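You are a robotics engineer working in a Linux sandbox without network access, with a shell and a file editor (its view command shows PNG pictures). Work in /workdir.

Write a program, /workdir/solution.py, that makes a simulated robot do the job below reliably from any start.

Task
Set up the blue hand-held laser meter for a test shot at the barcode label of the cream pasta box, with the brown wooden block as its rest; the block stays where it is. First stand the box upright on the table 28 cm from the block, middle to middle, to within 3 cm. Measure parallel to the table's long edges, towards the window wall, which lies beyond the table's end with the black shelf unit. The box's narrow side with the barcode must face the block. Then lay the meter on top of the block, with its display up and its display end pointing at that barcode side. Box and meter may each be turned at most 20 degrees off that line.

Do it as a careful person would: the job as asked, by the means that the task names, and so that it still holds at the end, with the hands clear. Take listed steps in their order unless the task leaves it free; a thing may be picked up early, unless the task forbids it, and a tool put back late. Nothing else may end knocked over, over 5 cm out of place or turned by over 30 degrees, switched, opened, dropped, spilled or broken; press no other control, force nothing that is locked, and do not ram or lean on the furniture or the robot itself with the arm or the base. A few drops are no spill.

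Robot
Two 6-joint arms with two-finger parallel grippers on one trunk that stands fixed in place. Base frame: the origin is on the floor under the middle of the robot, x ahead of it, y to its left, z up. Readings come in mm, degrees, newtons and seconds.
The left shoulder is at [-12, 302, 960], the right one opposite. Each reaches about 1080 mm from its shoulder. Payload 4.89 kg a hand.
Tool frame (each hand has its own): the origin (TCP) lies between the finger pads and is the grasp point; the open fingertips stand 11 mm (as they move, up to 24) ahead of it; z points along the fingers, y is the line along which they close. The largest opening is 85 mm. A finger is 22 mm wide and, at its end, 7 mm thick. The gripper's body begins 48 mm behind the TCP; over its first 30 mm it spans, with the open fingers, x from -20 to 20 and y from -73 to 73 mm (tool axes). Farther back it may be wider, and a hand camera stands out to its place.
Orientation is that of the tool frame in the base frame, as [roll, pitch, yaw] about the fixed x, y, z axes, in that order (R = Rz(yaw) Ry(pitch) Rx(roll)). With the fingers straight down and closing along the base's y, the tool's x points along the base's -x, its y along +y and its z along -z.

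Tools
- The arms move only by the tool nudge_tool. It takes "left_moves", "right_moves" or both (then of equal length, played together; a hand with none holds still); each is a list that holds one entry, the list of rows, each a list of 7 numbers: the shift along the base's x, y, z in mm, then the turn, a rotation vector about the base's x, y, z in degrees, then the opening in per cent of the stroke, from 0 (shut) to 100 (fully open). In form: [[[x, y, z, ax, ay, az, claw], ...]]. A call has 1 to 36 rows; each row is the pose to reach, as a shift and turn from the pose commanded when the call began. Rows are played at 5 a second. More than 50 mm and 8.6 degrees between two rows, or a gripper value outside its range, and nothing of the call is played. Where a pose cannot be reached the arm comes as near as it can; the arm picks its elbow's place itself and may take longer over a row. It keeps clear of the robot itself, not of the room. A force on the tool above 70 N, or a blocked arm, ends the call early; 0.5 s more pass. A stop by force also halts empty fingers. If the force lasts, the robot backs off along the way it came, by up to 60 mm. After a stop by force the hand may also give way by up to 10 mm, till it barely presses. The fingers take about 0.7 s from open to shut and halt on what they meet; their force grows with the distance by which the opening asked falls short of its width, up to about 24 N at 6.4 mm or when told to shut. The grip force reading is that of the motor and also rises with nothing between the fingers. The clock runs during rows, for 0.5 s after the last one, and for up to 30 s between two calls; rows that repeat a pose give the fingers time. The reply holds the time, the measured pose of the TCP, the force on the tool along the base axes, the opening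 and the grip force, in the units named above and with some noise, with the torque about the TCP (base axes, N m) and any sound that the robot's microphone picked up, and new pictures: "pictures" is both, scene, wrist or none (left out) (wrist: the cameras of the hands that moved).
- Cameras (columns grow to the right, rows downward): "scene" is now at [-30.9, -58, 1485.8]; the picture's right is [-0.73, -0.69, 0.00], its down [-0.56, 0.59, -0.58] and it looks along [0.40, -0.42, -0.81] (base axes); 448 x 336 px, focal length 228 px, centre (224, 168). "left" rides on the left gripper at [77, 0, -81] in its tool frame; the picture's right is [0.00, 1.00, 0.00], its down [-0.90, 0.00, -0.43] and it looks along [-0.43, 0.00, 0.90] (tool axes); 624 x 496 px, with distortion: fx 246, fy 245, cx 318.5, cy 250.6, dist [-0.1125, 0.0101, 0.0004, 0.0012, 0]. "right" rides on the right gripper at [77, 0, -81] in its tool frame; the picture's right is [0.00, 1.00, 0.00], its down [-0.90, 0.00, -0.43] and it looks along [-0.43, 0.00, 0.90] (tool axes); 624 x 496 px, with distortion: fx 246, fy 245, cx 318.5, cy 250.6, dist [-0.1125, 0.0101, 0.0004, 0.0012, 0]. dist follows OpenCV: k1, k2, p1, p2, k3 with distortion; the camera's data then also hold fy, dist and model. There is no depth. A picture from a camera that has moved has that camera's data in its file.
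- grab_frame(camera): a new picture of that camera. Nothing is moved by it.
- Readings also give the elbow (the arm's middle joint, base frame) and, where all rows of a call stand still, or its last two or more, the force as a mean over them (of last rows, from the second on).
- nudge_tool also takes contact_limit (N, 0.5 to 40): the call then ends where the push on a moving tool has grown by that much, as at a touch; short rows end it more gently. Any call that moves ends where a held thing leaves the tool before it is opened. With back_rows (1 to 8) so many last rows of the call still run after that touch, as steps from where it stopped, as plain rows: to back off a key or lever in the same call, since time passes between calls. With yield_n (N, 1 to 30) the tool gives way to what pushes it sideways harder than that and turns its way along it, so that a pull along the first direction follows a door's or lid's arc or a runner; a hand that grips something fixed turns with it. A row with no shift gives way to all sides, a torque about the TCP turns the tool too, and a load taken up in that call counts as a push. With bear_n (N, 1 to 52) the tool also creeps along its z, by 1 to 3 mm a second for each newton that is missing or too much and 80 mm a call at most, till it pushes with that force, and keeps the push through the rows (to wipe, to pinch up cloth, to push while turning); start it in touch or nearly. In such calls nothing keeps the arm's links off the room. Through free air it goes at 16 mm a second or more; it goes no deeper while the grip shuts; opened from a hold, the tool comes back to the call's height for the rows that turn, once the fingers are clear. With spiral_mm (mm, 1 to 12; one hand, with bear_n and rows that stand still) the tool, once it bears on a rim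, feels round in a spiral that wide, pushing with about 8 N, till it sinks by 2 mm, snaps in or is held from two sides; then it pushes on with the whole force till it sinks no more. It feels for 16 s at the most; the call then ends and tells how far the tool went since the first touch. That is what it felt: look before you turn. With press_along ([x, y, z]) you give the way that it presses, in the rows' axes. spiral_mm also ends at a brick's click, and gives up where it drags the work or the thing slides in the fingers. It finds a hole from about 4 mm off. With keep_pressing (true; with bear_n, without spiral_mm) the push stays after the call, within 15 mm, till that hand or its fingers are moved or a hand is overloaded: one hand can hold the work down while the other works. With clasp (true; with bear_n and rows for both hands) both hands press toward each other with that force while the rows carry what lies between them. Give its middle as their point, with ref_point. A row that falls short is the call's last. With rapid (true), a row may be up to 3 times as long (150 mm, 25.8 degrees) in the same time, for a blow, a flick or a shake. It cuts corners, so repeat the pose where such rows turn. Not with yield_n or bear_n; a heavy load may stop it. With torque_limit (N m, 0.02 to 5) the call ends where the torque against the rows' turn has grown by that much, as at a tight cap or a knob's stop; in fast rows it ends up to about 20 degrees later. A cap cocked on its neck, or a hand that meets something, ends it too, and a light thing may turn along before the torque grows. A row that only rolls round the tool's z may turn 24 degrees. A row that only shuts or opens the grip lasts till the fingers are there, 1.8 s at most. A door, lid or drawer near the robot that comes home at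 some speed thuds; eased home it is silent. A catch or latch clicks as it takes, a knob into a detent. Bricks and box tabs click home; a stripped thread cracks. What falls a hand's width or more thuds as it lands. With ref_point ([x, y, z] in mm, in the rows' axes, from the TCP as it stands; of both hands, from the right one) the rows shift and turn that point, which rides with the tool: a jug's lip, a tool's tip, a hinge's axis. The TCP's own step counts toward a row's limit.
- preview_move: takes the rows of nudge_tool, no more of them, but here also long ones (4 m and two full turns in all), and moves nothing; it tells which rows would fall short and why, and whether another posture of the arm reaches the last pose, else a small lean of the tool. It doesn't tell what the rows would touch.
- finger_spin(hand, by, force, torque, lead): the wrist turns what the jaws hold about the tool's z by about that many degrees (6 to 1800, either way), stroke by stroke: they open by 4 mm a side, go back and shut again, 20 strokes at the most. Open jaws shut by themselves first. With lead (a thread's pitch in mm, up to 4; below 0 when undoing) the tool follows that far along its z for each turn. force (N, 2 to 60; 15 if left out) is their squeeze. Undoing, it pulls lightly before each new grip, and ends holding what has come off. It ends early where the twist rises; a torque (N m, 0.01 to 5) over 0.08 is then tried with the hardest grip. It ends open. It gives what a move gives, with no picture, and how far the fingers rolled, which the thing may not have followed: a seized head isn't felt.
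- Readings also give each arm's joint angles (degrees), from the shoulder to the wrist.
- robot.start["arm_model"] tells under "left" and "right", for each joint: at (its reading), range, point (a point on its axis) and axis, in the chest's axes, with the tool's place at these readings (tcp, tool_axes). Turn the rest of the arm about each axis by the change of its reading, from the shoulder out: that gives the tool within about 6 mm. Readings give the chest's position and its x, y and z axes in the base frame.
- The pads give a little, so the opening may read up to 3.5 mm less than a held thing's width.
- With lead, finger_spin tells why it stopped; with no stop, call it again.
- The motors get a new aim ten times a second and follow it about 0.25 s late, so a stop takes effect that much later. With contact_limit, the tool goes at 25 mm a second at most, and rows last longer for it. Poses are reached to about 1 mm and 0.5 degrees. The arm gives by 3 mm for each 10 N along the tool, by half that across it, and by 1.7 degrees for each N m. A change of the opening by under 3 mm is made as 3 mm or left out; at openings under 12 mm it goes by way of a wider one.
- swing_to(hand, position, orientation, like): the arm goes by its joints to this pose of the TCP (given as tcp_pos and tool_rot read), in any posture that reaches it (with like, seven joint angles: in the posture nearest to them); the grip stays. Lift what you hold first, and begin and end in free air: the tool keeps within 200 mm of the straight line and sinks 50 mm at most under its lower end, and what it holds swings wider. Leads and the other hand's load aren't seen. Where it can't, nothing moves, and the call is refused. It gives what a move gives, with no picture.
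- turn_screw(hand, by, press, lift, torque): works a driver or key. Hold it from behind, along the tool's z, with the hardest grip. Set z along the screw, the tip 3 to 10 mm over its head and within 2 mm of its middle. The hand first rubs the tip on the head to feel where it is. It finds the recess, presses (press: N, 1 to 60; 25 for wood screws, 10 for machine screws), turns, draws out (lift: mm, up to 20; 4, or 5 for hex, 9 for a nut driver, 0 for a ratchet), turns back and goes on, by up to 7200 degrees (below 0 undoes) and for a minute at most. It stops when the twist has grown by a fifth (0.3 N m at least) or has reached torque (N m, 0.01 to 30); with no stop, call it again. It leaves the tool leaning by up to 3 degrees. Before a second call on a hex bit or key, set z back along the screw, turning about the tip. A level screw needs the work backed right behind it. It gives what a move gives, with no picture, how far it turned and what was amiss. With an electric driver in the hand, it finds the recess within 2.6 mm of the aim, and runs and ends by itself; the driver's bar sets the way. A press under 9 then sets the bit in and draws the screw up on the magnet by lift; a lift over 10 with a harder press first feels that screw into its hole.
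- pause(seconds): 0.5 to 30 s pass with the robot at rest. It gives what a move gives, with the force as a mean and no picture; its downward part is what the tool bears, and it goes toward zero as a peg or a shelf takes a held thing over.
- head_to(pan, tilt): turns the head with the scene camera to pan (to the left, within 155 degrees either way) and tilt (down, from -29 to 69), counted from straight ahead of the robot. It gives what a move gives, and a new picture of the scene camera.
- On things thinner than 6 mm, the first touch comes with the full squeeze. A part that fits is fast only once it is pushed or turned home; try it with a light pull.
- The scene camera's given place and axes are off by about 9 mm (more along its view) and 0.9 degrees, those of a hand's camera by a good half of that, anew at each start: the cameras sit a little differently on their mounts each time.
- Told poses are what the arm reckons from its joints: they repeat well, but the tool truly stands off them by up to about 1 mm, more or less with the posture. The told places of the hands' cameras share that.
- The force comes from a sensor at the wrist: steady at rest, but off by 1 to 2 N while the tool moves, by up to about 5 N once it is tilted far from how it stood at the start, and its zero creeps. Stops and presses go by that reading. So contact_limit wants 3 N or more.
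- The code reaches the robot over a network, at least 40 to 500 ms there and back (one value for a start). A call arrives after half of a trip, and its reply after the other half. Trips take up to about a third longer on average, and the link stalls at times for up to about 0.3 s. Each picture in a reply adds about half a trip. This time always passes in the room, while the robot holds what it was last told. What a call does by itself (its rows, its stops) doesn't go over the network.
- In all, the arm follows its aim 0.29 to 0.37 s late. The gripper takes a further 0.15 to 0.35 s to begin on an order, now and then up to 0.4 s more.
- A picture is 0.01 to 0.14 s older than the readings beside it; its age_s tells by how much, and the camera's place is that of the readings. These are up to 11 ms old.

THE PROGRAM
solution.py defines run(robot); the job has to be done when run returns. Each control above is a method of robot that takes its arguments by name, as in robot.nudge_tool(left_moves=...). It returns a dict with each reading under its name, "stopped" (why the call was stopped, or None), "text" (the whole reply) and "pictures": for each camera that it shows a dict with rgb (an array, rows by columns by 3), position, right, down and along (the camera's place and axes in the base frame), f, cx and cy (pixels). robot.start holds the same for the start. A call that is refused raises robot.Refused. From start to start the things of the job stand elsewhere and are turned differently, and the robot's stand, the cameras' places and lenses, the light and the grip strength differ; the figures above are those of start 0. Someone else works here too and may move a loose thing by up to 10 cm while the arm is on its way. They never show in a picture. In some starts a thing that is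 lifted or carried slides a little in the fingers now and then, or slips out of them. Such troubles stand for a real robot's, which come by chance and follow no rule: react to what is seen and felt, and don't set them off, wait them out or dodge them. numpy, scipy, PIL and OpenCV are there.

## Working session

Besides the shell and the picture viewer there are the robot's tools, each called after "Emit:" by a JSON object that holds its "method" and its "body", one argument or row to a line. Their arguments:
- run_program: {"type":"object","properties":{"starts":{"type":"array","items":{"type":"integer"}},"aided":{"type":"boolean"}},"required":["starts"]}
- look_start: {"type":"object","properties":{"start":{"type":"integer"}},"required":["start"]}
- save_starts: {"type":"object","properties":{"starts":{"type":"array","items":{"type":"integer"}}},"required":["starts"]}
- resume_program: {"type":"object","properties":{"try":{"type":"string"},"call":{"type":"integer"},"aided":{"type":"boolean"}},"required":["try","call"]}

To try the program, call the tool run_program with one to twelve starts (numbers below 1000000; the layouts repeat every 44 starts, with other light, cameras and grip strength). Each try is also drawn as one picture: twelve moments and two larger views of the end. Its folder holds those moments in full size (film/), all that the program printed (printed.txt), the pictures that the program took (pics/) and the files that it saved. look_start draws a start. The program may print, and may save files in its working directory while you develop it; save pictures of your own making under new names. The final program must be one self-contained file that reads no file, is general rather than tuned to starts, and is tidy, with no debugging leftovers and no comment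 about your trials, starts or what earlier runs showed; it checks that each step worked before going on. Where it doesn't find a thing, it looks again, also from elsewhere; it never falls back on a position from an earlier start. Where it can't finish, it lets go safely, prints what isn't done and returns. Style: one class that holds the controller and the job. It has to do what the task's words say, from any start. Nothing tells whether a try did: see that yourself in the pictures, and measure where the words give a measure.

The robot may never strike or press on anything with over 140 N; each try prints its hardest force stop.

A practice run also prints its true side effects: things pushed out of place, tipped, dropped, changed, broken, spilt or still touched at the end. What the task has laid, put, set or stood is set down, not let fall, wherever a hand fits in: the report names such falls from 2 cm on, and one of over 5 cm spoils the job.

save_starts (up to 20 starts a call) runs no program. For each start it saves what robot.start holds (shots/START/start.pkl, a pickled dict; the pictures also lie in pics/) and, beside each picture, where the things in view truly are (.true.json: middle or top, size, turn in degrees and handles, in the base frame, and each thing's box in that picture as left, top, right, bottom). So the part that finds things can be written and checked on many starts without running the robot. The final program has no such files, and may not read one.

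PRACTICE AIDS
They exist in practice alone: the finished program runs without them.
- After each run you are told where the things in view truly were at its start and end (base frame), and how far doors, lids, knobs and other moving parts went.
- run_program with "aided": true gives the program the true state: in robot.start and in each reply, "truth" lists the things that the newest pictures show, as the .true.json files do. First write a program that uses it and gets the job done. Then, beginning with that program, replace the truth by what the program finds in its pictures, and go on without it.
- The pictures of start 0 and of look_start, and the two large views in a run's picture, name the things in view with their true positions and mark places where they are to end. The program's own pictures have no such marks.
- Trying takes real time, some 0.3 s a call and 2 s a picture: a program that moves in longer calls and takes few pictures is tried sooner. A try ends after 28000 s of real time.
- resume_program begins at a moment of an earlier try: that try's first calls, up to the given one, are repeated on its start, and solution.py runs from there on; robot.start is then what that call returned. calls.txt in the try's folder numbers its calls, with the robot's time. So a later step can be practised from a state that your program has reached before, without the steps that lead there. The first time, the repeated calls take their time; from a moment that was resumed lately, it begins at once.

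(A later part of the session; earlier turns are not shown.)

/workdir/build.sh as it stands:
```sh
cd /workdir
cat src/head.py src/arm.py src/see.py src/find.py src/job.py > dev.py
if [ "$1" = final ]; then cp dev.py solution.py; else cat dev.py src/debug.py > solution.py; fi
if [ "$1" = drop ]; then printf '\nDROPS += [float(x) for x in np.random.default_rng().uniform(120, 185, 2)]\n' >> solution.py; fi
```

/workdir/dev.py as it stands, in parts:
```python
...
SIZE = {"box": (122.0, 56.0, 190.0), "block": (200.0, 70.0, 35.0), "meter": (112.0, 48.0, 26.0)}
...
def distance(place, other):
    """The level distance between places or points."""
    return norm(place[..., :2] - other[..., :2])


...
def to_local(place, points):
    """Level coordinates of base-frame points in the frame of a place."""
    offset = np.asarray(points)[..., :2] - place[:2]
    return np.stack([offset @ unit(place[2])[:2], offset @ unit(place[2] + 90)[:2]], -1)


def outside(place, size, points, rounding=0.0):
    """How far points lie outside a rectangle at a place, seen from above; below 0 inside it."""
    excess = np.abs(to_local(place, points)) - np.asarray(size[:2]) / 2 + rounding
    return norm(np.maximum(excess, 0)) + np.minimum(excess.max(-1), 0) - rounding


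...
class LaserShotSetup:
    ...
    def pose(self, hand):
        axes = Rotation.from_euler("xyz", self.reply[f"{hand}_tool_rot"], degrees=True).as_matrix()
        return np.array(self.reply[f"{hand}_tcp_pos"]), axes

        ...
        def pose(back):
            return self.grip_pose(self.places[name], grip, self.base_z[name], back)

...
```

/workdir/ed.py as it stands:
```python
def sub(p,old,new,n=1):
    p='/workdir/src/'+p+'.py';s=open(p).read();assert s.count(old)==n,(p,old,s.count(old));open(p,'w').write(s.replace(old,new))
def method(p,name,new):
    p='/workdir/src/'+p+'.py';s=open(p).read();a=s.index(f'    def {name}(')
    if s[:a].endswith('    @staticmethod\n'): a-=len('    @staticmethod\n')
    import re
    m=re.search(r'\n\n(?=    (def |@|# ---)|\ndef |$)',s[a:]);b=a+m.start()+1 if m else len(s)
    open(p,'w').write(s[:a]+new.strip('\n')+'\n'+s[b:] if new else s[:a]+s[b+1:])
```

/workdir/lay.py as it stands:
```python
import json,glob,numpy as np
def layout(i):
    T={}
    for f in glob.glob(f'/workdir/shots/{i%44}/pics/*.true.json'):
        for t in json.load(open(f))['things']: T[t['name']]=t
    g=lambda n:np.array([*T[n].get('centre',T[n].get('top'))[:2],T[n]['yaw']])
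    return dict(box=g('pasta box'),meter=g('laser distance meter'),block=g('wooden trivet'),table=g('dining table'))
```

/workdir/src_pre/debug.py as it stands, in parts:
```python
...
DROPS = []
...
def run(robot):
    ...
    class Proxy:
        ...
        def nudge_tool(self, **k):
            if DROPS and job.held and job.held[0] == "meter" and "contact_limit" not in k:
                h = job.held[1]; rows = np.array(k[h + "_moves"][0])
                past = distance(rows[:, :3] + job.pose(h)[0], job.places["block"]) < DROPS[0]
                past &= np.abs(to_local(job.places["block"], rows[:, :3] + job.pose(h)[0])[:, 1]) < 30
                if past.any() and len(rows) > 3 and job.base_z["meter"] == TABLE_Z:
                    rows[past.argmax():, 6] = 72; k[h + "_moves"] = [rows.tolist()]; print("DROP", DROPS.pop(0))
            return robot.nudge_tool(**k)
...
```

View /workdir/runs/023_start321/film.png

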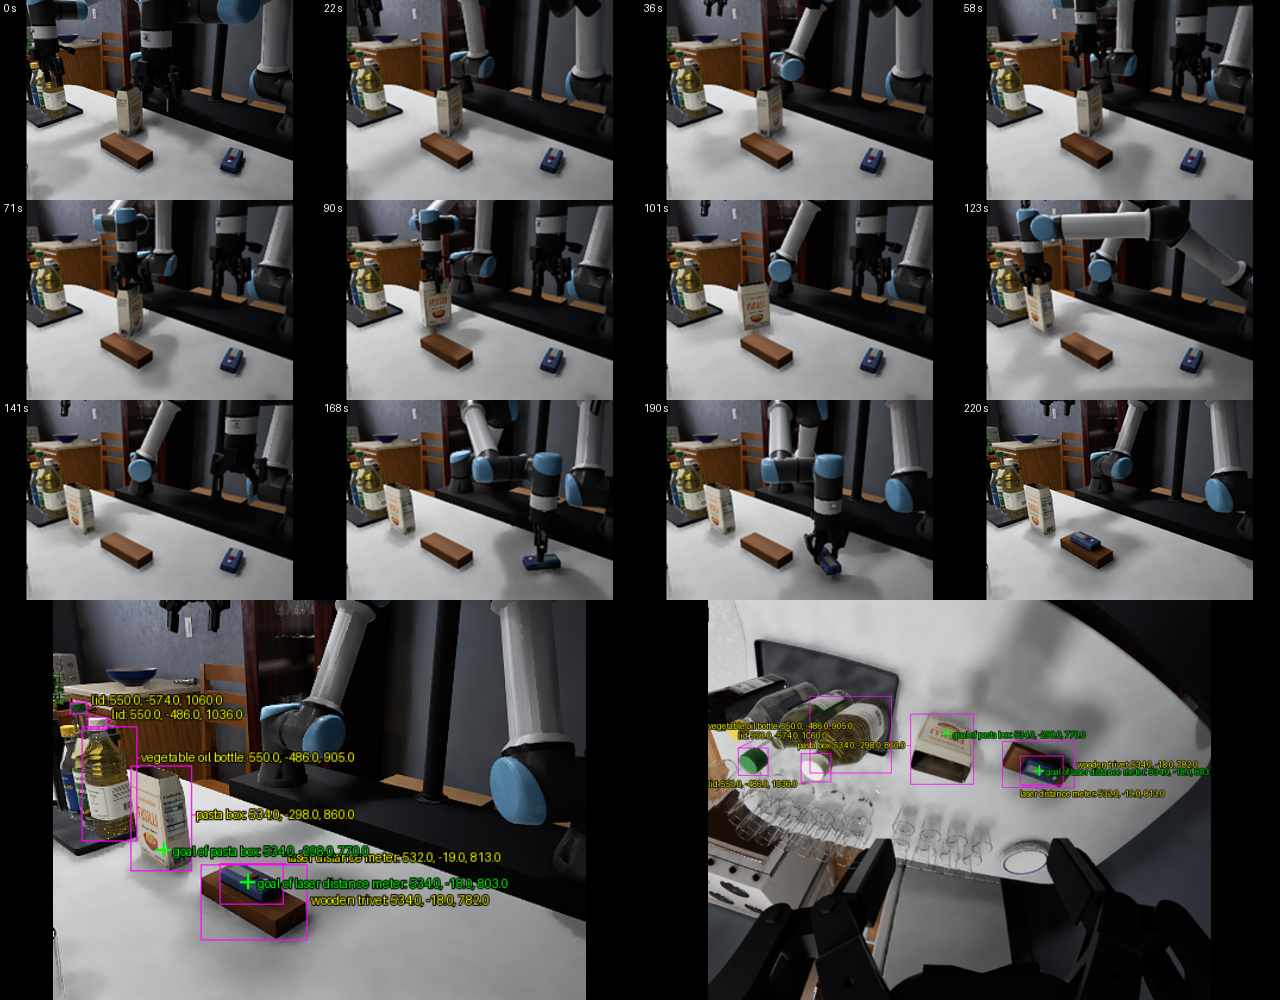

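```bash
cd /workdir && python3 - <<'E'
from ed import *
sub('debug','''                past = distance(rows[:, :3] + job.pose(h)[0], job.places["block"]) < DROPS[0]
                past &= np.abs(to_local(job.places["block"], rows[:, :3] + job.pose(h)[0])[:, 1]) < 30
''','''                past = outside(job.places["block"], SIZE["block"], rows[:, :3] + job.pose(h)[0]) < DROPS[0]
                past &= rows[:, 2] + job.pose(h)[0][2] > 845
''')
sub('debug','''rows[past.argmax():, 6] = 72; k[h + "_moves"] = [rows.tolist()]; print("DROP", DROPS.pop(0))''','''n = past.argmax(); rows[n:, 6] = 72; rows[n + 2:, :6] = rows[min(n + 1, len(rows) - 1), :6]
                    k[h + "_moves"] = [rows.tolist()]; print("DROP", DROPS.pop(0), to_local(job.places["block"], rows[n, :3] + job.pose(h)[0]))''')
E
sed -i 's/uniform(120, 185, 2)/uniform(35, 85, 3)/' build.sh; sh build.sh drop; OMP_NUM_THREADS=1 python3 mock.py 3 0 - 0 1 2 4 5 7 9 10 15 17 21 22
```

```text
0 ok t122 g2 d2 cpu3 side
1 ok t114 g2 d3 cpu1 end
2 ok t122 g2 d3 cpu1 end
4 ok t116 g2 d3 cpu2 end
5 ok t134 g2 d0 cpu4 end
7 ok t113 g2 d3 cpu1 end
9 ok t141 g2 d2 cpu1 end
10 ok t132 g2 d2 cpu1 side
15 ok t128 g2 d7 cpu4 end
17 ok t130 g2 d1 cpu2 side
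21 ok t115 g2 d2 cpu3 end
22 ok t127 g2 d1 cpu2 side
side 4 ok 12 max t 141
```

Emit:
{"method": "run_program", "body": {
  "starts": [440,450,457,462,441,442],
  "aided": true
}}

```text
start 440: the program ran to its end; ended at 184 s after 89 calls; force stops 0; side effects: none; picture: runs/024_start440/film.png
truly, at the start (base frame, mm): pasta box middle [306.0, -889.0, 860.0], turned -160.0 degrees; dining table top [750.0, -720.0, 765.0], turned 90.0 degrees; laser distance meter middle [398.0, -575.0, 778.0], turned -82.0 degrees; wooden trivet middle [603.0, -292.0, 782.0], turned 90.0 degrees; distance meter clear button middle [393.0, -537.0, 794.0], slid to -0.0 (shut 0.0, open 3.0); distance meter measure button middle [397.0, -563.0, 794.0], slid to -0.0 (shut 0.0, open 3.0)
truly, at the end (base frame, mm): pasta box middle [602.0, -573.0, 860.0], turned 90.0 degrees; dining table top [750.0, -720.0, 765.0], turned 90.0 degrees; laser distance meter middle [602.0, -291.0, 813.0], turned -90.0 degrees; wooden trivet middle [603.0, -292.0, 782.0], turned 90.0 degrees
truly, parts that move: distance meter clear button slides from 0 (shut) to 3 (open) mm: -0 at the start, -0 to -0 on the way, -0 at the end; distance meter measure button slides from 0 (shut) to 3 (open) mm: -0 at the start, -0 to -0 on the way, -0 at the end
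['Done: the box stands in line with the block, and the meter lies on the block, aimed at the barcode.'] t 183.8 plans 4 pics 31

start 450: the program ran to its end; ended at 216 s after 87 calls; force stops 0; side effects: none; picture: runs/024_start450/film.png
truly, at the start (base frame, mm): pasta box middle [463.0, -565.0, 860.0], turned -160.0 degrees; dining table top [750.0, -720.0, 765.0], turned 90.0 degrees; laser distance meter middle [370.0, -241.0, 778.0], turned -5.0 degrees; wooden trivet middle [713.0, -191.0, 782.0], turned 90.0 degrees; distance meter measure button middle [358.0, -240.0, 794.0], slid to -0.0 (shut 0.0, open 3.0); distance meter clear button middle [332.0, -238.0, 794.0], slid to -0.0 (shut 0.0, open 3.0)
truly, at the end (base frame, mm): pasta box middle [712.0, -470.0, 860.0], turned 90.0 degrees; dining table top [750.0, -720.0, 765.0], turned 90.0 degrees; laser distance meter middle [711.0, -187.0, 813.0], turned -90.0 degrees; wooden trivet middle [713.0, -191.0, 782.0], turned 90.0 degrees
truly, parts that move: distance meter measure button slides from 0 (shut) to 3 (open) mm: -0 at the start, -0 to -0 on the way, -0 at the end; distance meter clear button slides from 0 (shut) to 3 (open) mm: -0 at the start, -0 to -0 on the way, -0 at the end
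['Done: the box stands in line with the block, and the meter lies on the block, aimed at the barcode.'] t 216.0 plans 4 pics 30

start 457: the program ran to its end; ended at 199 s after 96 calls; force stops 0; side effects: none; picture: runs/024_start457/film.png
truly, at the start (base frame, mm): pasta box middle [676.0, -161.0, 860.0], turned -115.0 degrees; dining table top [1075.0, -14.0, 765.0], turned 135.0 degrees; laser distance meter middle [547.0, 14.0, 778.0], turned -127.0 degrees; wooden trivet middle [717.0, 189.0, 782.0], turned 135.0 degrees; distance meter measure button middle [554.0, 24.0, 794.0], slid to -0.0 (shut 0.0, open 3.0); distance meter clear button middle [570.0, 45.0, 794.0], slid to -0.0 (shut 0.0, open 3.0)
truly, at the end (base frame, mm): pasta box middle [915.0, -9.0, 860.0], turned 134.0 degrees; dining table top [1075.0, -14.0, 765.0], turned 135.0 degrees; laser distance meter middle [715.0, 189.0, 813.0], turned -45.0 degrees; wooden trivet middle [717.0, 189.0, 782.0], turned 135.0 degrees
truly, parts that move: distance meter measure button slides from 0 (shut) to 3 (open) mm: -0 at the start, -0 to -0 on the way, -0 at the end; distance meter clear button slides from 0 (shut) to 3 (open) mm: -0 at the start, -0 to -0 on the way, -0 at the end
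['Done: the box stands in line with the block, and the meter lies on the block, aimed at the barcode.'] t 198.8 plans 5 pics 35

start 462: the program ran to its end; ended at 181 s after 81 calls; force stops 0; side effects: none; picture: runs/024_start462/film.png
truly, at the start (base frame, mm): pasta box middle [926.0, -321.0, 860.0], turned -115.0 degrees; dining table top [1075.0, -14.0, 765.0], turned 135.0 degrees; laser distance meter middle [653.0, -71.0, 778.0], turned -128.0 degrees; wooden trivet middle [752.0, 61.0, 782.0], turned 135.0 degrees; distance meter clear button middle [676.0, -41.0, 794.0], slid to -0.0 (shut 0.0, open 3.0); distance meter measure button middle [661.0, -61.0, 794.0], slid to -0.0 (shut 0.0, open 3.0)
truly, at the end (base frame, mm): pasta box middle [952.0, -137.0, 860.0], turned 134.0 degrees; dining table top [1075.0, -14.0, 765.0], turned 135.0 degrees; laser distance meter middle [752.0, 61.0, 813.0], turned -44.0 degrees; wooden trivet middle [752.0, 61.0, 782.0], turned 135.0 degrees
truly, parts that move: distance meter clear button slides from 0 (shut) to 3 (open) mm: -0 at the start, -0 to -0 on the way, -0 at the end; distance meter measure button slides from 0 (shut) to 3 (open) mm: -0 at the start, -0 to -0 on the way, -0 at the end
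['Done: the box stands in line with the block, and the meter lies on the block, aimed at the barcode.'] t 181.2 plans 3 pics 28

start 441: the program ran to its end; ended at 146 s after 75 calls; force stops 0; side effects: none; picture: runs/024_start441/film.png
truly, at the start (base frame, mm): pasta box middle [660.0, -242.0, 860.0], turned -115.0 degrees; dining table top [1075.0, -14.0, 765.0], turned 135.0 degrees; laser distance meter middle [448.0, 117.0, 778.0], turned 32.0 degrees; wooden trivet middle [585.0, -70.0, 782.0], turned 135.0 degrees; distance meter measure button middle [438.0, 111.0, 794.0], slid to -0.0 (shut 0.0, open 3.0); distance meter clear button middle [416.0, 97.0, 794.0], slid to -0.0 (shut 0.0, open 3.0)
truly, at the end (base frame, mm): pasta box middle [782.0, -268.0, 860.0], turned 135.0 degrees; dining table top [1075.0, -14.0, 765.0], turned 135.0 degrees; laser distance meter middle [584.0, -70.0, 813.0], turned -45.0 degrees; wooden trivet middle [585.0, -70.0, 782.0], turned 135.0 degrees
truly, parts that move: distance meter measure button slides from 0 (shut) to 3 (open) mm: -0 at the start, -0 to -0 on the way, -0 at the end; distance meter clear button slides from 0 (shut) to 3 (open) mm: -0 at the start, -0 to -0 on the way, -0 at the end
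['Done: the box stands in line with the block, and the meter lies on the block, aimed at the barcode.'] t 145.7 plans 3 pics 27

start 442: the program ran to its end; ended at 190 s after 83 calls; force stops 0; side effects: none; picture: runs/024_start442/film.png
truly, at the start (base frame, mm): pasta box middle [578.0, -148.0, 860.0], turned -115.0 degrees; dining table top [1075.0, -14.0, 765.0], turned 135.0 degrees; laser distance meter middle [368.0, 165.0, 778.0], turned -110.0 degrees; wooden trivet middle [713.0, 78.0, 782.0], turned 135.0 degrees; distance meter clear button middle [381.0, 201.0, 794.0], slid to -0.0 (shut 0.0, open 3.0); distance meter measure button middle [372.0, 177.0, 794.0], slid to -0.0 (shut 0.0, open 3.0)
truly, at the end (base frame, mm): pasta box middle [907.0, -122.0, 860.0], turned 135.0 degrees; dining table top [1075.0, -14.0, 765.0], turned 135.0 degrees; laser distance meter middle [712.0, 78.0, 813.0], turned -46.0 degrees; wooden trivet middle [713.0, 78.0, 782.0], turned 135.0 degrees
truly, parts that move: distance meter clear button slides from 0 (shut) to 3 (open) mm: -0 at the start, -0 to -0 on the way, -0 at the end; distance meter measure button slides from 0 (shut) to 3 (open) mm: -0 at the start, -0 to -0 on the way, -0 at the end
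['Done: the box stands in line with the block, and the meter lies on the block, aimed at the barcode.'] t 189.6 plans 4 pics 30
```

```bash
cd /workdir && python3 ev.py 024; for s in 440 450 457 462 441 442; do echo == $s; grep -A6 "^DROP" runs/024_start$s/log.txt | grep -E "DROP|locate meter" | cut -c1-90; done
```

```text
024_start440 |Br0 t926 |Mr-12 out@115.6 |Mr-12 out@137.0 |Mr0 t831
024_start441 |Br0 t928 |Ml0 out@107.2 |Ml0 t826
024_start442 |Br20 t935 |Mr0 moved |Ml0 out@144.8 |Ml0 t827
024_start450 |Br0 t926 |Ml0 moved |Mr-24 out@152.5 |Ml0 t827
024_start457 |Br55 t922 nobo#12 |Ml0 moved |Ml0 out@138.7 |Ml0 out@159.2 |Ml0 t827
024_start462 |Br35 t930 nobo#12 |Ml0 out@124.3 |Mr0 t828
== 440
DROP 41.5513805645346 [-0.33431006 73.3687041 ]
DROP 78.29958803187242 [-0.06397123  0.03181043]
DROP 60.50945782659258 [-0.21217398 47.55632854]
 140.4 locate meter -> True #23 [509.1, -299.0, 1.5] 765.0 [0.2s]
== 450
DROP 68.15070587448912 [-0.73224301 96.87852423]
DROP 47.522430137698514 [-0.05458089  0.43910392]
DROP 59.88414106114871 [-0.1950671  70.91456984]
 155.0 locate meter -> True #22 [609.4, -189.4, 1.2] 765.0 [0.3s]
== 457
DROP 72.95223107355648 [1.71893361e+02 4.72606207e-02]
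 142.6 locate meter -> True #23 [612.1, 322.3, 313.1] 765.0 [0.2s]
DROP 49.16392104932022 [144.3180073    0.48973765]
DROP 80.37414207426554 [119.72914767   1.04465956]
 162.5 locate meter -> True #27 [616.9, 286.4, 320.2] 785.0 [0.4s]
== 462
DROP 82.9455526660696 [-0.2429965  93.07341393]
DROP 44.88516424669998 [ 0.14868526 -0.21249297]
DROP 45.24079740671692 [-0.27847251 67.59047453]
 127.9 locate meter -> True #20 [671.3, 4.4, 44.4] 765.0 [0.2s]
== 441
DROP 44.08286337331447 [125.00579241  -0.32763991]
DROP 80.80422163762928 [1.00049679e+02 9.79342123e-02]
 110.3 locate meter -> True #19 [480.6, 35.4, 320.4] 783.0 [0.3s]
== 442
DROP 55.899628856883744 [148.20445722  -1.62212188]
DROP 45.122650960436616 [123.05950148  -1.10699616]
 148.5 locate meter -> True #22 [610.5, 184.7, -63.1] 783.0 [0.3s]
```

```bash
cd /workdir && sh build.sh final && cp solution.py final_v1.py && wc -l solution.py && awk 'length>120' solution.py; grep -n -E "truth|dbg|open\(|pickle|^class |print\(|^import|^from" solution.py; python3 - <<'E'
import ast,re
src=open('/workdir/solution.py').read();t=ast.parse(src)
names=[n.name for n in ast.walk(t) if isinstance(n,ast.FunctionDef)]+[e.id for n in t.body if isinstance(n,ast.Assign) for x in n.targets for e in ast.walk(x) if isinstance(e,ast.Name)]
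print('unused:',[n for n in names if len(re.findall(r'\b'+n+r'\b',src))<2])
for f in [n for n in ast.walk(t) if isinstance(n,ast.FunctionDef)]:
    st={n.id for n in ast.walk(f) if isinstance(n,ast.Name) and isinstance(n.ctx,ast.Store)}|{a.arg for a in f.args.args};ld={n.id for n in ast.walk(f) if isinstance(n,ast.Name) and isinstance(n.ctx,ast.Load)}
    if st-ld-{'_'}: print(f.name,st-ld-{'_'})
E
```

```text
1161 solution.py
9:import itertools
11:import cv2
12:import numpy as np
13:from scipy.optimize import least_squares
14:from scipy.spatial.transform import Rotation
212:class LaserShotSetup:
1152:            print("Done: the box stands in line with the block, and the meter lies on the block, aimed at the barcode.")
1155:            print(f"Not done: {'' if box_set else 'standing the box and '}laying the meter, because {trouble}.")
unused: ['__init__']
```

Emit:
{"method": "run_program", "body": {
  "starts": [1036,1037,1038,1039,1040,1041,1042,1043,1044,1045,1046,1047]
}}

```text
start 1036: the program ran to its end; ended at 145 s after 64 calls; force stops 0; side effects: none; picture: runs/025_start1036/film.png
truly, at the start (base frame, mm): pasta box middle [418.0, -217.0, 860.0], turned -160.0 degrees; dining table top [700.0, -420.0, 765.0], turned 90.0 degrees; laser distance meter middle [402.0, -62.0, 778.0], turned -114.0 degrees; wooden trivet middle [599.0, 148.0, 782.0], turned 90.0 degrees; tumbler middle [858.0, -356.0, 813.0], turned 92.0 degrees; tumbler middle [861.0, -260.0, 813.0], turned 91.0 degrees; tumbler middle [861.0, -448.0, 813.0], turned 96.0 degrees; lid middle [550.0, -686.0, 1036.0], turned 101.0 degrees; tumbler middle [855.0, -539.0, 813.0], turned 96.0 degrees; distance meter clear button middle [418.0, -27.0, 794.0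], slid to -0.0 (shut 0.0, open 3.0); tumbler middle [953.0, -351.0, 813.0], turned 86.0 degrees; tumbler middle [948.0, -262.0, 813.0], turned 90.0 degrees; distance meter measure button middle [407.0, -51.0, 794.0], slid to -0.0 (shut 0.0, open 3.0); vegetable oil bottle middle [550.0, -686.0, 905.0], turned 101.0 degrees; tumbler middle [950.0, -444.0, 813.0], turned 84.0 degrees; wine glass middle [789.0, -666.0, 852.0], turned 93.0 degrees
truly, at the end (base frame, mm): pasta box middle [601.0, -128.0, 860.0], turned 90.0 degrees; dining table top [700.0, -420.0, 765.0], turned 90.0 degrees; laser distance meter middle [600.0, 148.0, 813.0], turned -89.0 degrees; wooden trivet middle [599.0, 148.0, 782.0], turned 90.0 degrees; lid middle [550.0, -686.0, 1036.0], turned 101.0 degrees; lid middle [550.0, -774.0, 1060.0], turned 109.0 degrees; vegetable oil bottle middle [550.0, -686.0, 905.0], turned 101.0 degrees; lid middle [550.0, -862.0, 996.0], turned 85.0 degrees; elderflower bottle middle [550.0, -774.0, 918.0], turned 109.0 degrees
truly, parts that move: distance meter clear button slides from 0 (shut) to 3 (open) mm: -0 at the start, -0 to -0 on the way, -0 at the end; distance meter measure button slides from 0 (shut) to 3 (open) mm: -0 at the start, -0 to -0 on the way, -0 at the end
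Done: the box stands in line with the block, and the meter lies on the block, aimed at the barcode.

start 1037: the program ran to its end; ended at 215 s after 88 calls; force stops 0; side effects: none; picture: runs/025_start1037/film.png
truly, at the start (base frame, mm): pasta box middle [466.0, -431.0, 860.0], turned -160.0 degrees; dining table top [750.0, -720.0, 765.0], turned 90.0 degrees; laser distance meter middle [466.0, -191.0, 778.0], turned 31.0 degrees; wooden trivet middle [749.0, -239.0, 782.0], turned 90.0 degrees; distance meter measure button middle [456.0, -197.0, 794.0], slid to -0.0 (shut 0.0, open 3.0); distance meter clear button middle [433.0, -210.0, 794.0], slid to -0.0 (shut 0.0, open 3.0)
truly, at the end (base frame, mm): pasta box middle [748.0, -519.0, 860.0], turned 90.0 degrees; dining table top [750.0, -720.0, 765.0], turned 90.0 degrees; laser distance meter middle [748.0, -239.0, 813.0], turned -90.0 degrees; wooden trivet middle [749.0, -239.0, 782.0], turned 90.0 degrees
truly, parts that move: distance meter measure button slides from 0 (shut) to 3 (open) mm: -0 at the start, -0 to -0 on the way, -0 at the end; distance meter clear button slides from 0 (shut) to 3 (open) mm: -0 at the start, -0 to -0 on the way, -0 at the end
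Done: the box stands in line with the block, and the meter lies on the block, aimed at the barcode.

start 1038: the program ran to its end; ended at 215 s after 109 calls; force stops 0; side effects: none; picture: runs/025_start1038/film.png
truly, at the start (base frame, mm): pasta box middle [943.0, -40.0, 860.0], turned -115.0 degrees; dining table top [1075.0, -14.0, 765.0], turned 135.0 degrees; laser distance meter middle [520.0, 301.0, 778.0], turned -88.0 degrees; wooden trivet middle [679.0, 6.0, 782.0], turned 135.0 degrees; distance meter measure button middle [520.0, 313.0, 794.0], slid to -0.0 (shut 0.0, open 3.0); distance meter clear button middle [519.0, 339.0, 794.0], slid to -0.0 (shut 0.0, open 3.0)
truly, at the end (base frame, mm): pasta box middle [875.0, -192.0, 860.0], turned 135.0 degrees; dining table top [1075.0, -14.0, 765.0], turned 135.0 degrees; laser distance meter middle [678.0, 6.0, 813.0], turned -45.0 degrees; wooden trivet middle [679.0, 6.0, 782.0], turned 135.0 degrees
truly, parts that move: distance meter measure button slides from 0 (shut) to 3 (open) mm: -0 at the start, -0 to -0 on the way, -0 at the end; distance meter clear button slides from 0 (shut) to 3 (open) mm: -0 at the start, -0 to -0 on the way, -0 at the end
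Done: the box stands in line with the block, and the meter lies on the block, aimed at the barcode.

start 1039: the program ran to its end; ended at 195 s after 99 calls; force stops 0; side effects: none; picture: runs/025_start1039/film.png
truly, at the start (base frame, mm): pasta box middle [787.0, -309.0, 860.0], turned -115.0 degrees; dining table top [1075.0, -14.0, 765.0], turned 135.0 degrees; laser distance meter middle [500.0, 88.0, 778.0], turned -31.0 degrees; wooden trivet middle [602.0, 135.0, 782.0], turned 135.0 degrees; distance meter clear button middle [467.0, 108.0, 794.0], slid to -0.0 (shut 0.0, open 3.0); distance meter measure button middle [490.0, 95.0, 794.0], slid to -0.0 (shut 0.0, open 3.0)
truly, at the end (base frame, mm): pasta box middle [799.0, -63.0, 860.0], turned 136.0 degrees; dining table top [1075.0, -14.0, 765.0], turned 135.0 degrees; laser distance meter middle [600.0, 134.0, 813.0], turned -44.0 degrees; wooden trivet middle [602.0, 135.0, 782.0], turned 135.0 degrees; distance meter clear button middle [573.0, 161.0, 829.0], slid to -0.0 (shut 0.0, open 3.0)
truly, parts that move: distance meter clear button slides from 0 (shut) to 3 (open) mm: -0 at the start, -0 to -0 on the way, -0 at the end; distance meter measure button slides from 0 (shut) to 3 (open) mm: -0 at the start, -0 to -0 on the way, -0 at the end
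Done: the box stands in line with the block, and the meter lies on the block, aimed at the barcode.

start 1040: the program ran to its end; ended at 166 s after 66 calls; force stops 0; side effects: none; picture: runs/025_start1040/film.png
truly, at the start (base frame, mm): pasta box middle [896.0, 67.0, 860.0], turned -115.0 degrees; dining table top [1075.0, -14.0, 765.0], turned 135.0 degrees; laser distance meter middle [672.0, 364.0, 778.0], turned 25.0 degrees; wooden trivet middle [624.0, 136.0, 782.0], turned 135.0 degrees; distance meter clear button middle [638.0, 348.0, 794.0], slid to -0.0 (shut 0.0, open 3.0); distance meter measure button middle [662.0, 359.0, 794.0], slid to -0.0 (shut 0.0, open 3.0); blue-rimmed plate middle [963.0, 467.0, 805.0], turned 133.0 degrees; blue-rimmed plate middle [962.0, 466.0, 799.0], turned 135.0 degrees; blue-rimmed plate middle [962.0, 467.0, 792.0], turned 135.0 degrees; blue-rimmed plate middle [965.0, 468.0, 786.0], turned 135.0 degrees
truly, at the end (base frame, mm): pasta box middle [818.0, -62.0, 860.0], turned 134.0 degrees; dining table top [1075.0, -14.0, 765.0], turned 135.0 degrees; laser distance meter middle [624.0, 136.0, 813.0], turned -45.0 degrees; wooden trivet middle [624.0, 136.0, 782.0], turned 135.0 degrees
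truly, parts that move: distance meter clear button slides from 0 (shut) to 3 (open) mm: -0 at the start, -0 to -0 on the way, -0 at the end; distance meter measure button slides from 0 (shut) to 3 (open) mm: -0 at the start, -0 to -0 on the way, -0 at the end
Done: the box stands in line with the block, and the meter lies on the block, aimed at the barcode.

start 1041: the program ran to its end; ended at 180 s after 77 calls; force stops 0; side effects: none; picture: runs/025_start1041/film.png
truly, at the start (base frame, mm): pasta box middle [684.0, -98.0, 860.0], turned -115.0 degrees; dining table top [1075.0, -14.0, 765.0], turned 135.0 degrees; laser distance meter middle [363.0, 148.0, 778.0], turned 124.0 degrees; wooden trivet middle [795.0, 66.0, 782.0], turned 135.0 degrees; distance meter clear button middle [385.0, 117.0, 794.0], slid to -0.0 (shut 0.0, open 3.0); distance meter measure button middle [370.0, 139.0, 794.0], slid to -0.0 (shut 0.0, open 3.0)
truly, at the end (base frame, mm): pasta box middle [990.0, -131.0, 860.0], turned 135.0 degrees; dining table top [1075.0, -14.0, 765.0], turned 135.0 degrees; laser distance meter middle [794.0, 63.0, 813.0], turned -45.0 degrees; wooden trivet middle [795.0, 66.0, 782.0], turned 135.0 degrees
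truly, parts that move: distance meter clear button slides from 0 (shut) to 3 (open) mm: -0 at the start, -0 to -0 on the way, -0 at the end; distance meter measure button slides from 0 (shut) to 3 (open) mm: -0 at the start, -0 to -0 on the way, -0 at the end
Done: the box stands in line with the block, and the meter lies on the block, aimed at the barcode.

start 1042: the program ran to its end; ended at 142 s after 65 calls; force stops 0; side effects: none; picture: runs/025_start1042/film.png
truly, at the start (base frame, mm): pasta box middle [379.0, -112.0, 860.0], turned -160.0 degrees; dining table top [750.0, -170.0, 765.0], turned 90.0 degrees; laser distance meter middle [480.0, 232.0, 778.0], turned -58.0 degrees; wooden trivet middle [651.0, 8.0, 782.0], turned 90.0 degrees; lid middle [600.0, -436.0, 1036.0], turned 101.0 degrees; vegetable oil bottle middle [600.0, -436.0, 905.0], turned 101.0 degrees; wine glass middle [838.0, -416.0, 852.0], turned 93.0 degrees; elderflower bottle middle [600.0, -524.0, 918.0], turned 109.0 degrees; distance meter measure button middle [474.0, 242.0, 794.0], slid to -0.0 (shut 0.0, open 3.0); distance meter clear button middle [460.0, 265.0, 794.0], slid to -0.0 (shut 0.0, open 3.0); wine glass middle [838.0, -499.0, 852.0], turned 92.0 degrees; wine glass middle [922.0, -417.0, 852.0], turned 94.0 degrees; wine glass middle [923.0, -498.0, 852.0], turned 89.0 degrees; tumbler middle [905.0, -289.0, 813.0], turned 96.0 degrees; condiment bottle middle [600.0, -612.0, 885.0], turned 85.0 degrees; wine glass middle [840.0, -588.0, 852.0], turned 88.0 degrees
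truly, at the end (base frame, mm): pasta box middle [650.0, -272.0, 860.0], turned 90.0 degrees; dining table top [750.0, -170.0, 765.0], turned 90.0 degrees; laser distance meter middle [650.0, 9.0, 813.0], turned -90.0 degrees; wooden trivet middle [651.0, 8.0, 782.0], turned 90.0 degrees; lid middle [600.0, -436.0, 1036.0], turned 101.0 degrees; lid middle [600.0, -524.0, 1060.0], turned 109.0 degrees; vegetable oil bottle middle [600.0, -436.0, 905.0], turned 101.0 degrees
truly, parts that move: distance meter measure button slides from 0 (shut) to 3 (open) mm: -0 at the start, -0 to -0 on the way, -0 at the end; distance meter clear button slides from 0 (shut) to 3 (open) mm: -0 at the start, -0 to -0 on the way, -0 at the end
Done: the box stands in line with the block, and the meter lies on the block, aimed at the barcode.

start 1043: the program ran to its end; ended at 160 s after 64 calls; force stops 0; side effects: none; picture: runs/025_start1043/film.png
truly, at the start (base frame, mm): pasta box middle [586.0, 4.0, 860.0], turned -115.0 degrees; dining table top [1075.0, -14.0, 765.0], turned 135.0 degrees; laser distance meter middle [277.0, 191.0, 778.0], turned 139.0 degrees; wooden trivet middle [720.0, 328.0, 782.0], turned 135.0 degrees; blue-rimmed plate middle [963.0, 467.0, 805.0], turned 133.0 degrees; distance meter clear button middle [306.0, 166.0, 794.0], slid to -0.0 (shut 0.0, open 3.0); blue-rimmed plate middle [962.0, 466.0, 799.0], turned 135.0 degrees; distance meter measure button middle [286.0, 183.0, 794.0], slid to -0.0 (shut 0.0, open 3.0); blue-rimmed plate middle [962.0, 467.0, 792.0], turned 135.0 degrees; blue-rimmed plate middle [965.0, 468.0, 786.0], turned 135.0 degrees
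truly, at the end (base frame, mm): pasta box middle [918.0, 127.0, 860.0], turned 135.0 degrees; dining table top [1075.0, -14.0, 765.0], turned 135.0 degrees; laser distance meter middle [718.0, 330.0, 813.0], turned -45.0 degrees; wooden trivet middle [720.0, 328.0, 782.0], turned 135.0 degrees
truly, parts that move: distance meter clear button slides from 0 (shut) to 3 (open) mm: -0 at the start, -0 to -0 on the way, -0 at the end; distance meter measure button slides from 0 (shut) to 3 (open) mm: -0 at the start, -0 to -0 on the way, -0 at the end
Done: the box stands in line with the block, and the meter lies on the block, aimed at the barcode.

start 1044: the program ran to its end; ended at 201 s after 89 calls; force stops 0; side effects: none; picture: runs/025_start1044/film.png
truly, at the start (base frame, mm): pasta box middle [606.0, -194.0, 860.0], turned -115.0 degrees; dining table top [1075.0, -14.0, 765.0], turned 135.0 degrees; laser distance meter middle [300.0, 253.0, 778.0], turned -95.0 degrees; wooden trivet middle [540.0, 62.0, 782.0], turned 135.0 degrees; distance meter measure button middle [301.0, 265.0, 794.0], slid to -0.0 (shut 0.0, open 3.0); distance meter clear button middle [303.0, 291.0, 794.0], slid to -0.0 (shut 0.0, open 3.0)
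truly, at the end (base frame, mm): pasta box middle [736.0, -136.0, 860.0], turned 135.0 degrees; dining table top [1075.0, -14.0, 765.0], turned 135.0 degrees; laser distance meter middle [539.0, 63.0, 813.0], turned -45.0 degrees; wooden trivet middle [540.0, 62.0, 782.0], turned 135.0 degrees
truly, parts that move: distance meter measure button slides from 0 (shut) to 3 (open) mm: -0 at the start, -0 to -0 on the way, -0 at the end; distance meter clear button slides from 0 (shut) to 3 (open) mm: -0 at the start, -0 to -0 on the way, -0 at the end
Done: the box stands in line with the block, and the meter lies on the block, aimed at the barcode.

start 1045: the program ran to its end; ended at 206 s after 93 calls; force stops 0; side effects: none; picture: runs/025_start1045/film.png
truly, at the start (base frame, mm): pasta box middle [760.0, -206.0, 860.0], turned -115.0 degrees; dining table top [1075.0, -14.0, 765.0], turned 135.0 degrees; laser distance meter middle [542.0, -62.0, 778.0], turned -162.0 degrees; wooden trivet middle [776.0, 223.0, 782.0], turned 135.0 degrees; distance meter measure button middle [553.0, -58.0, 794.0], slid to -0.0 (shut 0.0, open 3.0); distance meter clear button middle [578.0, -50.0, 794.0], slid to -0.0 (shut 0.0, open 3.0)
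truly, at the end (base frame, mm): pasta box middle [972.0, 25.0, 860.0], turned 135.0 degrees; laser distance meter middle [775.0, 222.0, 813.0], turned -45.0 degrees; wooden trivet middle [776.0, 223.0, 782.0], turned 135.0 degrees
truly, parts that move: distance meter measure button slides from 0 (shut) to 3 (open) mm: -0 at the start, -0 to -0 on the way, -0 at the end; distance meter clear button slides from 0 (shut) to 3 (open) mm: -0 at the start, -0 to -0 on the way, -0 at the end
Done: the box stands in line with the block, and the meter lies on the block, aimed at the barcode.

start 1046: the program ran to its end; ended at 202 s after 88 calls; force stops 0; side effects: none; picture: runs/025_start1046/film.png
truly, at the start (base frame, mm): pasta box middle [727.0, -187.0, 860.0], turned -115.0 degrees; laser distance meter middle [423.0, 115.0, 778.0], turned 165.0 degrees; wooden trivet middle [760.0, -21.0, 782.0], turned 135.0 degrees; distance meter clear button middle [459.0, 104.0, 794.0], slid to -0.0 (shut 0.0, open 3.0); distance meter measure button middle [434.0, 111.0, 794.0], slid to -0.0 (shut 0.0, open 3.0); blue-rimmed plate middle [963.0, 467.0, 805.0], turned 133.0 degrees
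truly, at the end (base frame, mm): pasta box middle [956.0, -218.0, 860.0], turned 135.0 degrees; dining table top [1075.0, -14.0, 765.0], turned 135.0 degrees; laser distance meter middle [763.0, -22.0, 813.0], turned -45.0 degrees; wooden trivet middle [760.0, -21.0, 782.0], turned 135.0 degrees
truly, parts that move: distance meter clear button slides from 0 (shut) to 3 (open) mm: -0 at the start, -0 to -0 on the way, -0 at the end; distance meter measure button slides from 0 (shut) to 3 (open) mm: -0 at the start, -0 to -0 on the way, -0 at the end
Done: the box stands in line with the block, and the meter lies on the block, aimed at the barcode.

start 1047: the program ran to its end; ended at 140 s after 71 calls; force stops 0; side effects: none; picture: runs/025_start1047/film.png
truly, at the start (base frame, mm): pasta box middle [863.0, -79.0, 860.0], turned -115.0 degrees; dining table top [1075.0, -14.0, 765.0], turned 135.0 degrees; laser distance meter middle [520.0, 273.0, 778.0], turned -70.0 degrees; wooden trivet middle [746.0, 67.0, 782.0], turned 135.0 degrees; distance meter measure button middle [516.0, 284.0, 794.0], slid to -0.0 (shut 0.0, open 3.0); distance meter clear button middle [507.0, 309.0, 794.0], slid to -0.0 (shut 0.0, open 3.0)
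truly, at the end (base frame, mm): pasta box middle [941.0, -134.0, 860.0], turned 134.0 degrees; dining table top [1075.0, -14.0, 765.0], turned 135.0 degrees; laser distance meter middle [744.0, 69.0, 813.0], turned -45.0 degrees; wooden trivet middle [746.0, 67.0, 782.0], turned 135.0 degrees
truly, parts that move: distance meter measure button slides from 0 (shut) to 3 (open) mm: -0 at the start, -0 to -0 on the way, -0 at the end; distance meter clear button slides from 0 (shut) to 3 (open) mm: -0 at the start, -0 to -0 on the way, -0 at the end
Done: the box stands in line with the block, and the meter lies on the block, aimed at the barcode.
```

```bash
cd /workdir && cat > meas.py <<'E'
import numpy as np
def meas(rows):
    for s,ty,bx,by,byaw,mx,my,myaw,kx,ky in rows:
        a=np.radians(ty-180);u=np.array([np.cos(a),np.sin(a)]);n=np.array([-u[1],u[0]]);d=np.array([bx-kx,by-ky]);m=np.array([mx-kx,my-ky]);w=lambda x:(x+180)%360-180
        print(s,f"along {d@u:.0f} across {d@n:.0f} box turn {w(byaw-ty)} | meter off {np.hypot(*m):.0f} turn {w(myaw-ty+180)}")
if __name__=='__main__': meas([(1036,90,601,-128,90,600,148,-89,599,148),(1037,90,748,-519,90,748,-239,-90,749,-239),(1038,135,875,-192,135,678,6,-45,679,6),(1039,135,799,-63,136,600,134,-44,602,135),(1040,135,818,-62,134,624,136,-45,624,136),(1041,135,990,-131,135,794,63,-45,795,66),(1042,90,650,-272,90,650,9,-90,651,8),(1043,135,918,127,135,718,330,-45,720,328),(1044,135,736,-136,135,539,63,-45,540,62),(1045,135,972,25,135,775,222,-45,776,223),(1046,135,956,-218,135,763,-22,-45,760,-21),(1047,135,941,-134,134,744,69,-45,746,67)])
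E
python3 meas.py; ls runs/025_start1038 runs/025_start1038/pics | head -20; cat runs/025_start1038/printed.txt; cut -d' ' -f4- runs/025_start1038/calls.txt | sort | uniq -c; cat runs/025_start1038/pics/$(ls runs/025_start1038/pics | grep json | tail -1) | head -c 700
```

```text
1036 along 276 across 2 box turn 0 | meter off 1 turn 1
1037 along 280 across -1 box turn 0 | meter off 1 turn 0
1038 along 279 across -1 box turn 0 | meter off 1 turn 0
1039 along 279 across -1 box turn 1 | meter off 2 turn 1
1040 along 277 across -3 box turn -1 | meter off 0 turn 0
1041 along 277 across -1 box turn 0 | meter off 3 turn 0
1042 along 280 across -1 box turn 0 | meter off 1 turn 0
1043 along 282 across -2 box turn 0 | meter off 3 turn 0
1044 along 279 across -1 box turn 0 | meter off 1 turn 0
1045 along 279 across -1 box turn 0 | meter off 1 turn 0
1046 along 278 across -1 box turn 0 | meter off 3 turn 0
1047 along 280 across -4 box turn -1 | meter off 3 turn 0
runs/025_start1038:
calls.txt
film
film.png
pics
printed.txt
solution.py

runs/025_start1038/pics:
000_left.json
000_left.png
000_right.json
000_right.png
000_scene.json
000_scene.png
006_left.json
006_left.png
007_right.json
007_right.png
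011_left.json
Done: the box stands in line with the block, and the meter lies on the block, aimed at the barcode.
     40 grab_frame
     69 nudge_tool
{"position": [652.7, 19.2, 1152.0], "right": [0.4972, 0.8676, -0.0046], "down": [0.8149, -0.4651, 0.346], "along": [0.298, -0.1758, -0.9382], "f": 246.0, "cx": 318.5, "cy": 250.6, "fy": 245.0, "dist": [-0.1125, 0.0101, 0.0004, 0.0012, 0], "model": "radial", "age_s": 0.049}
```

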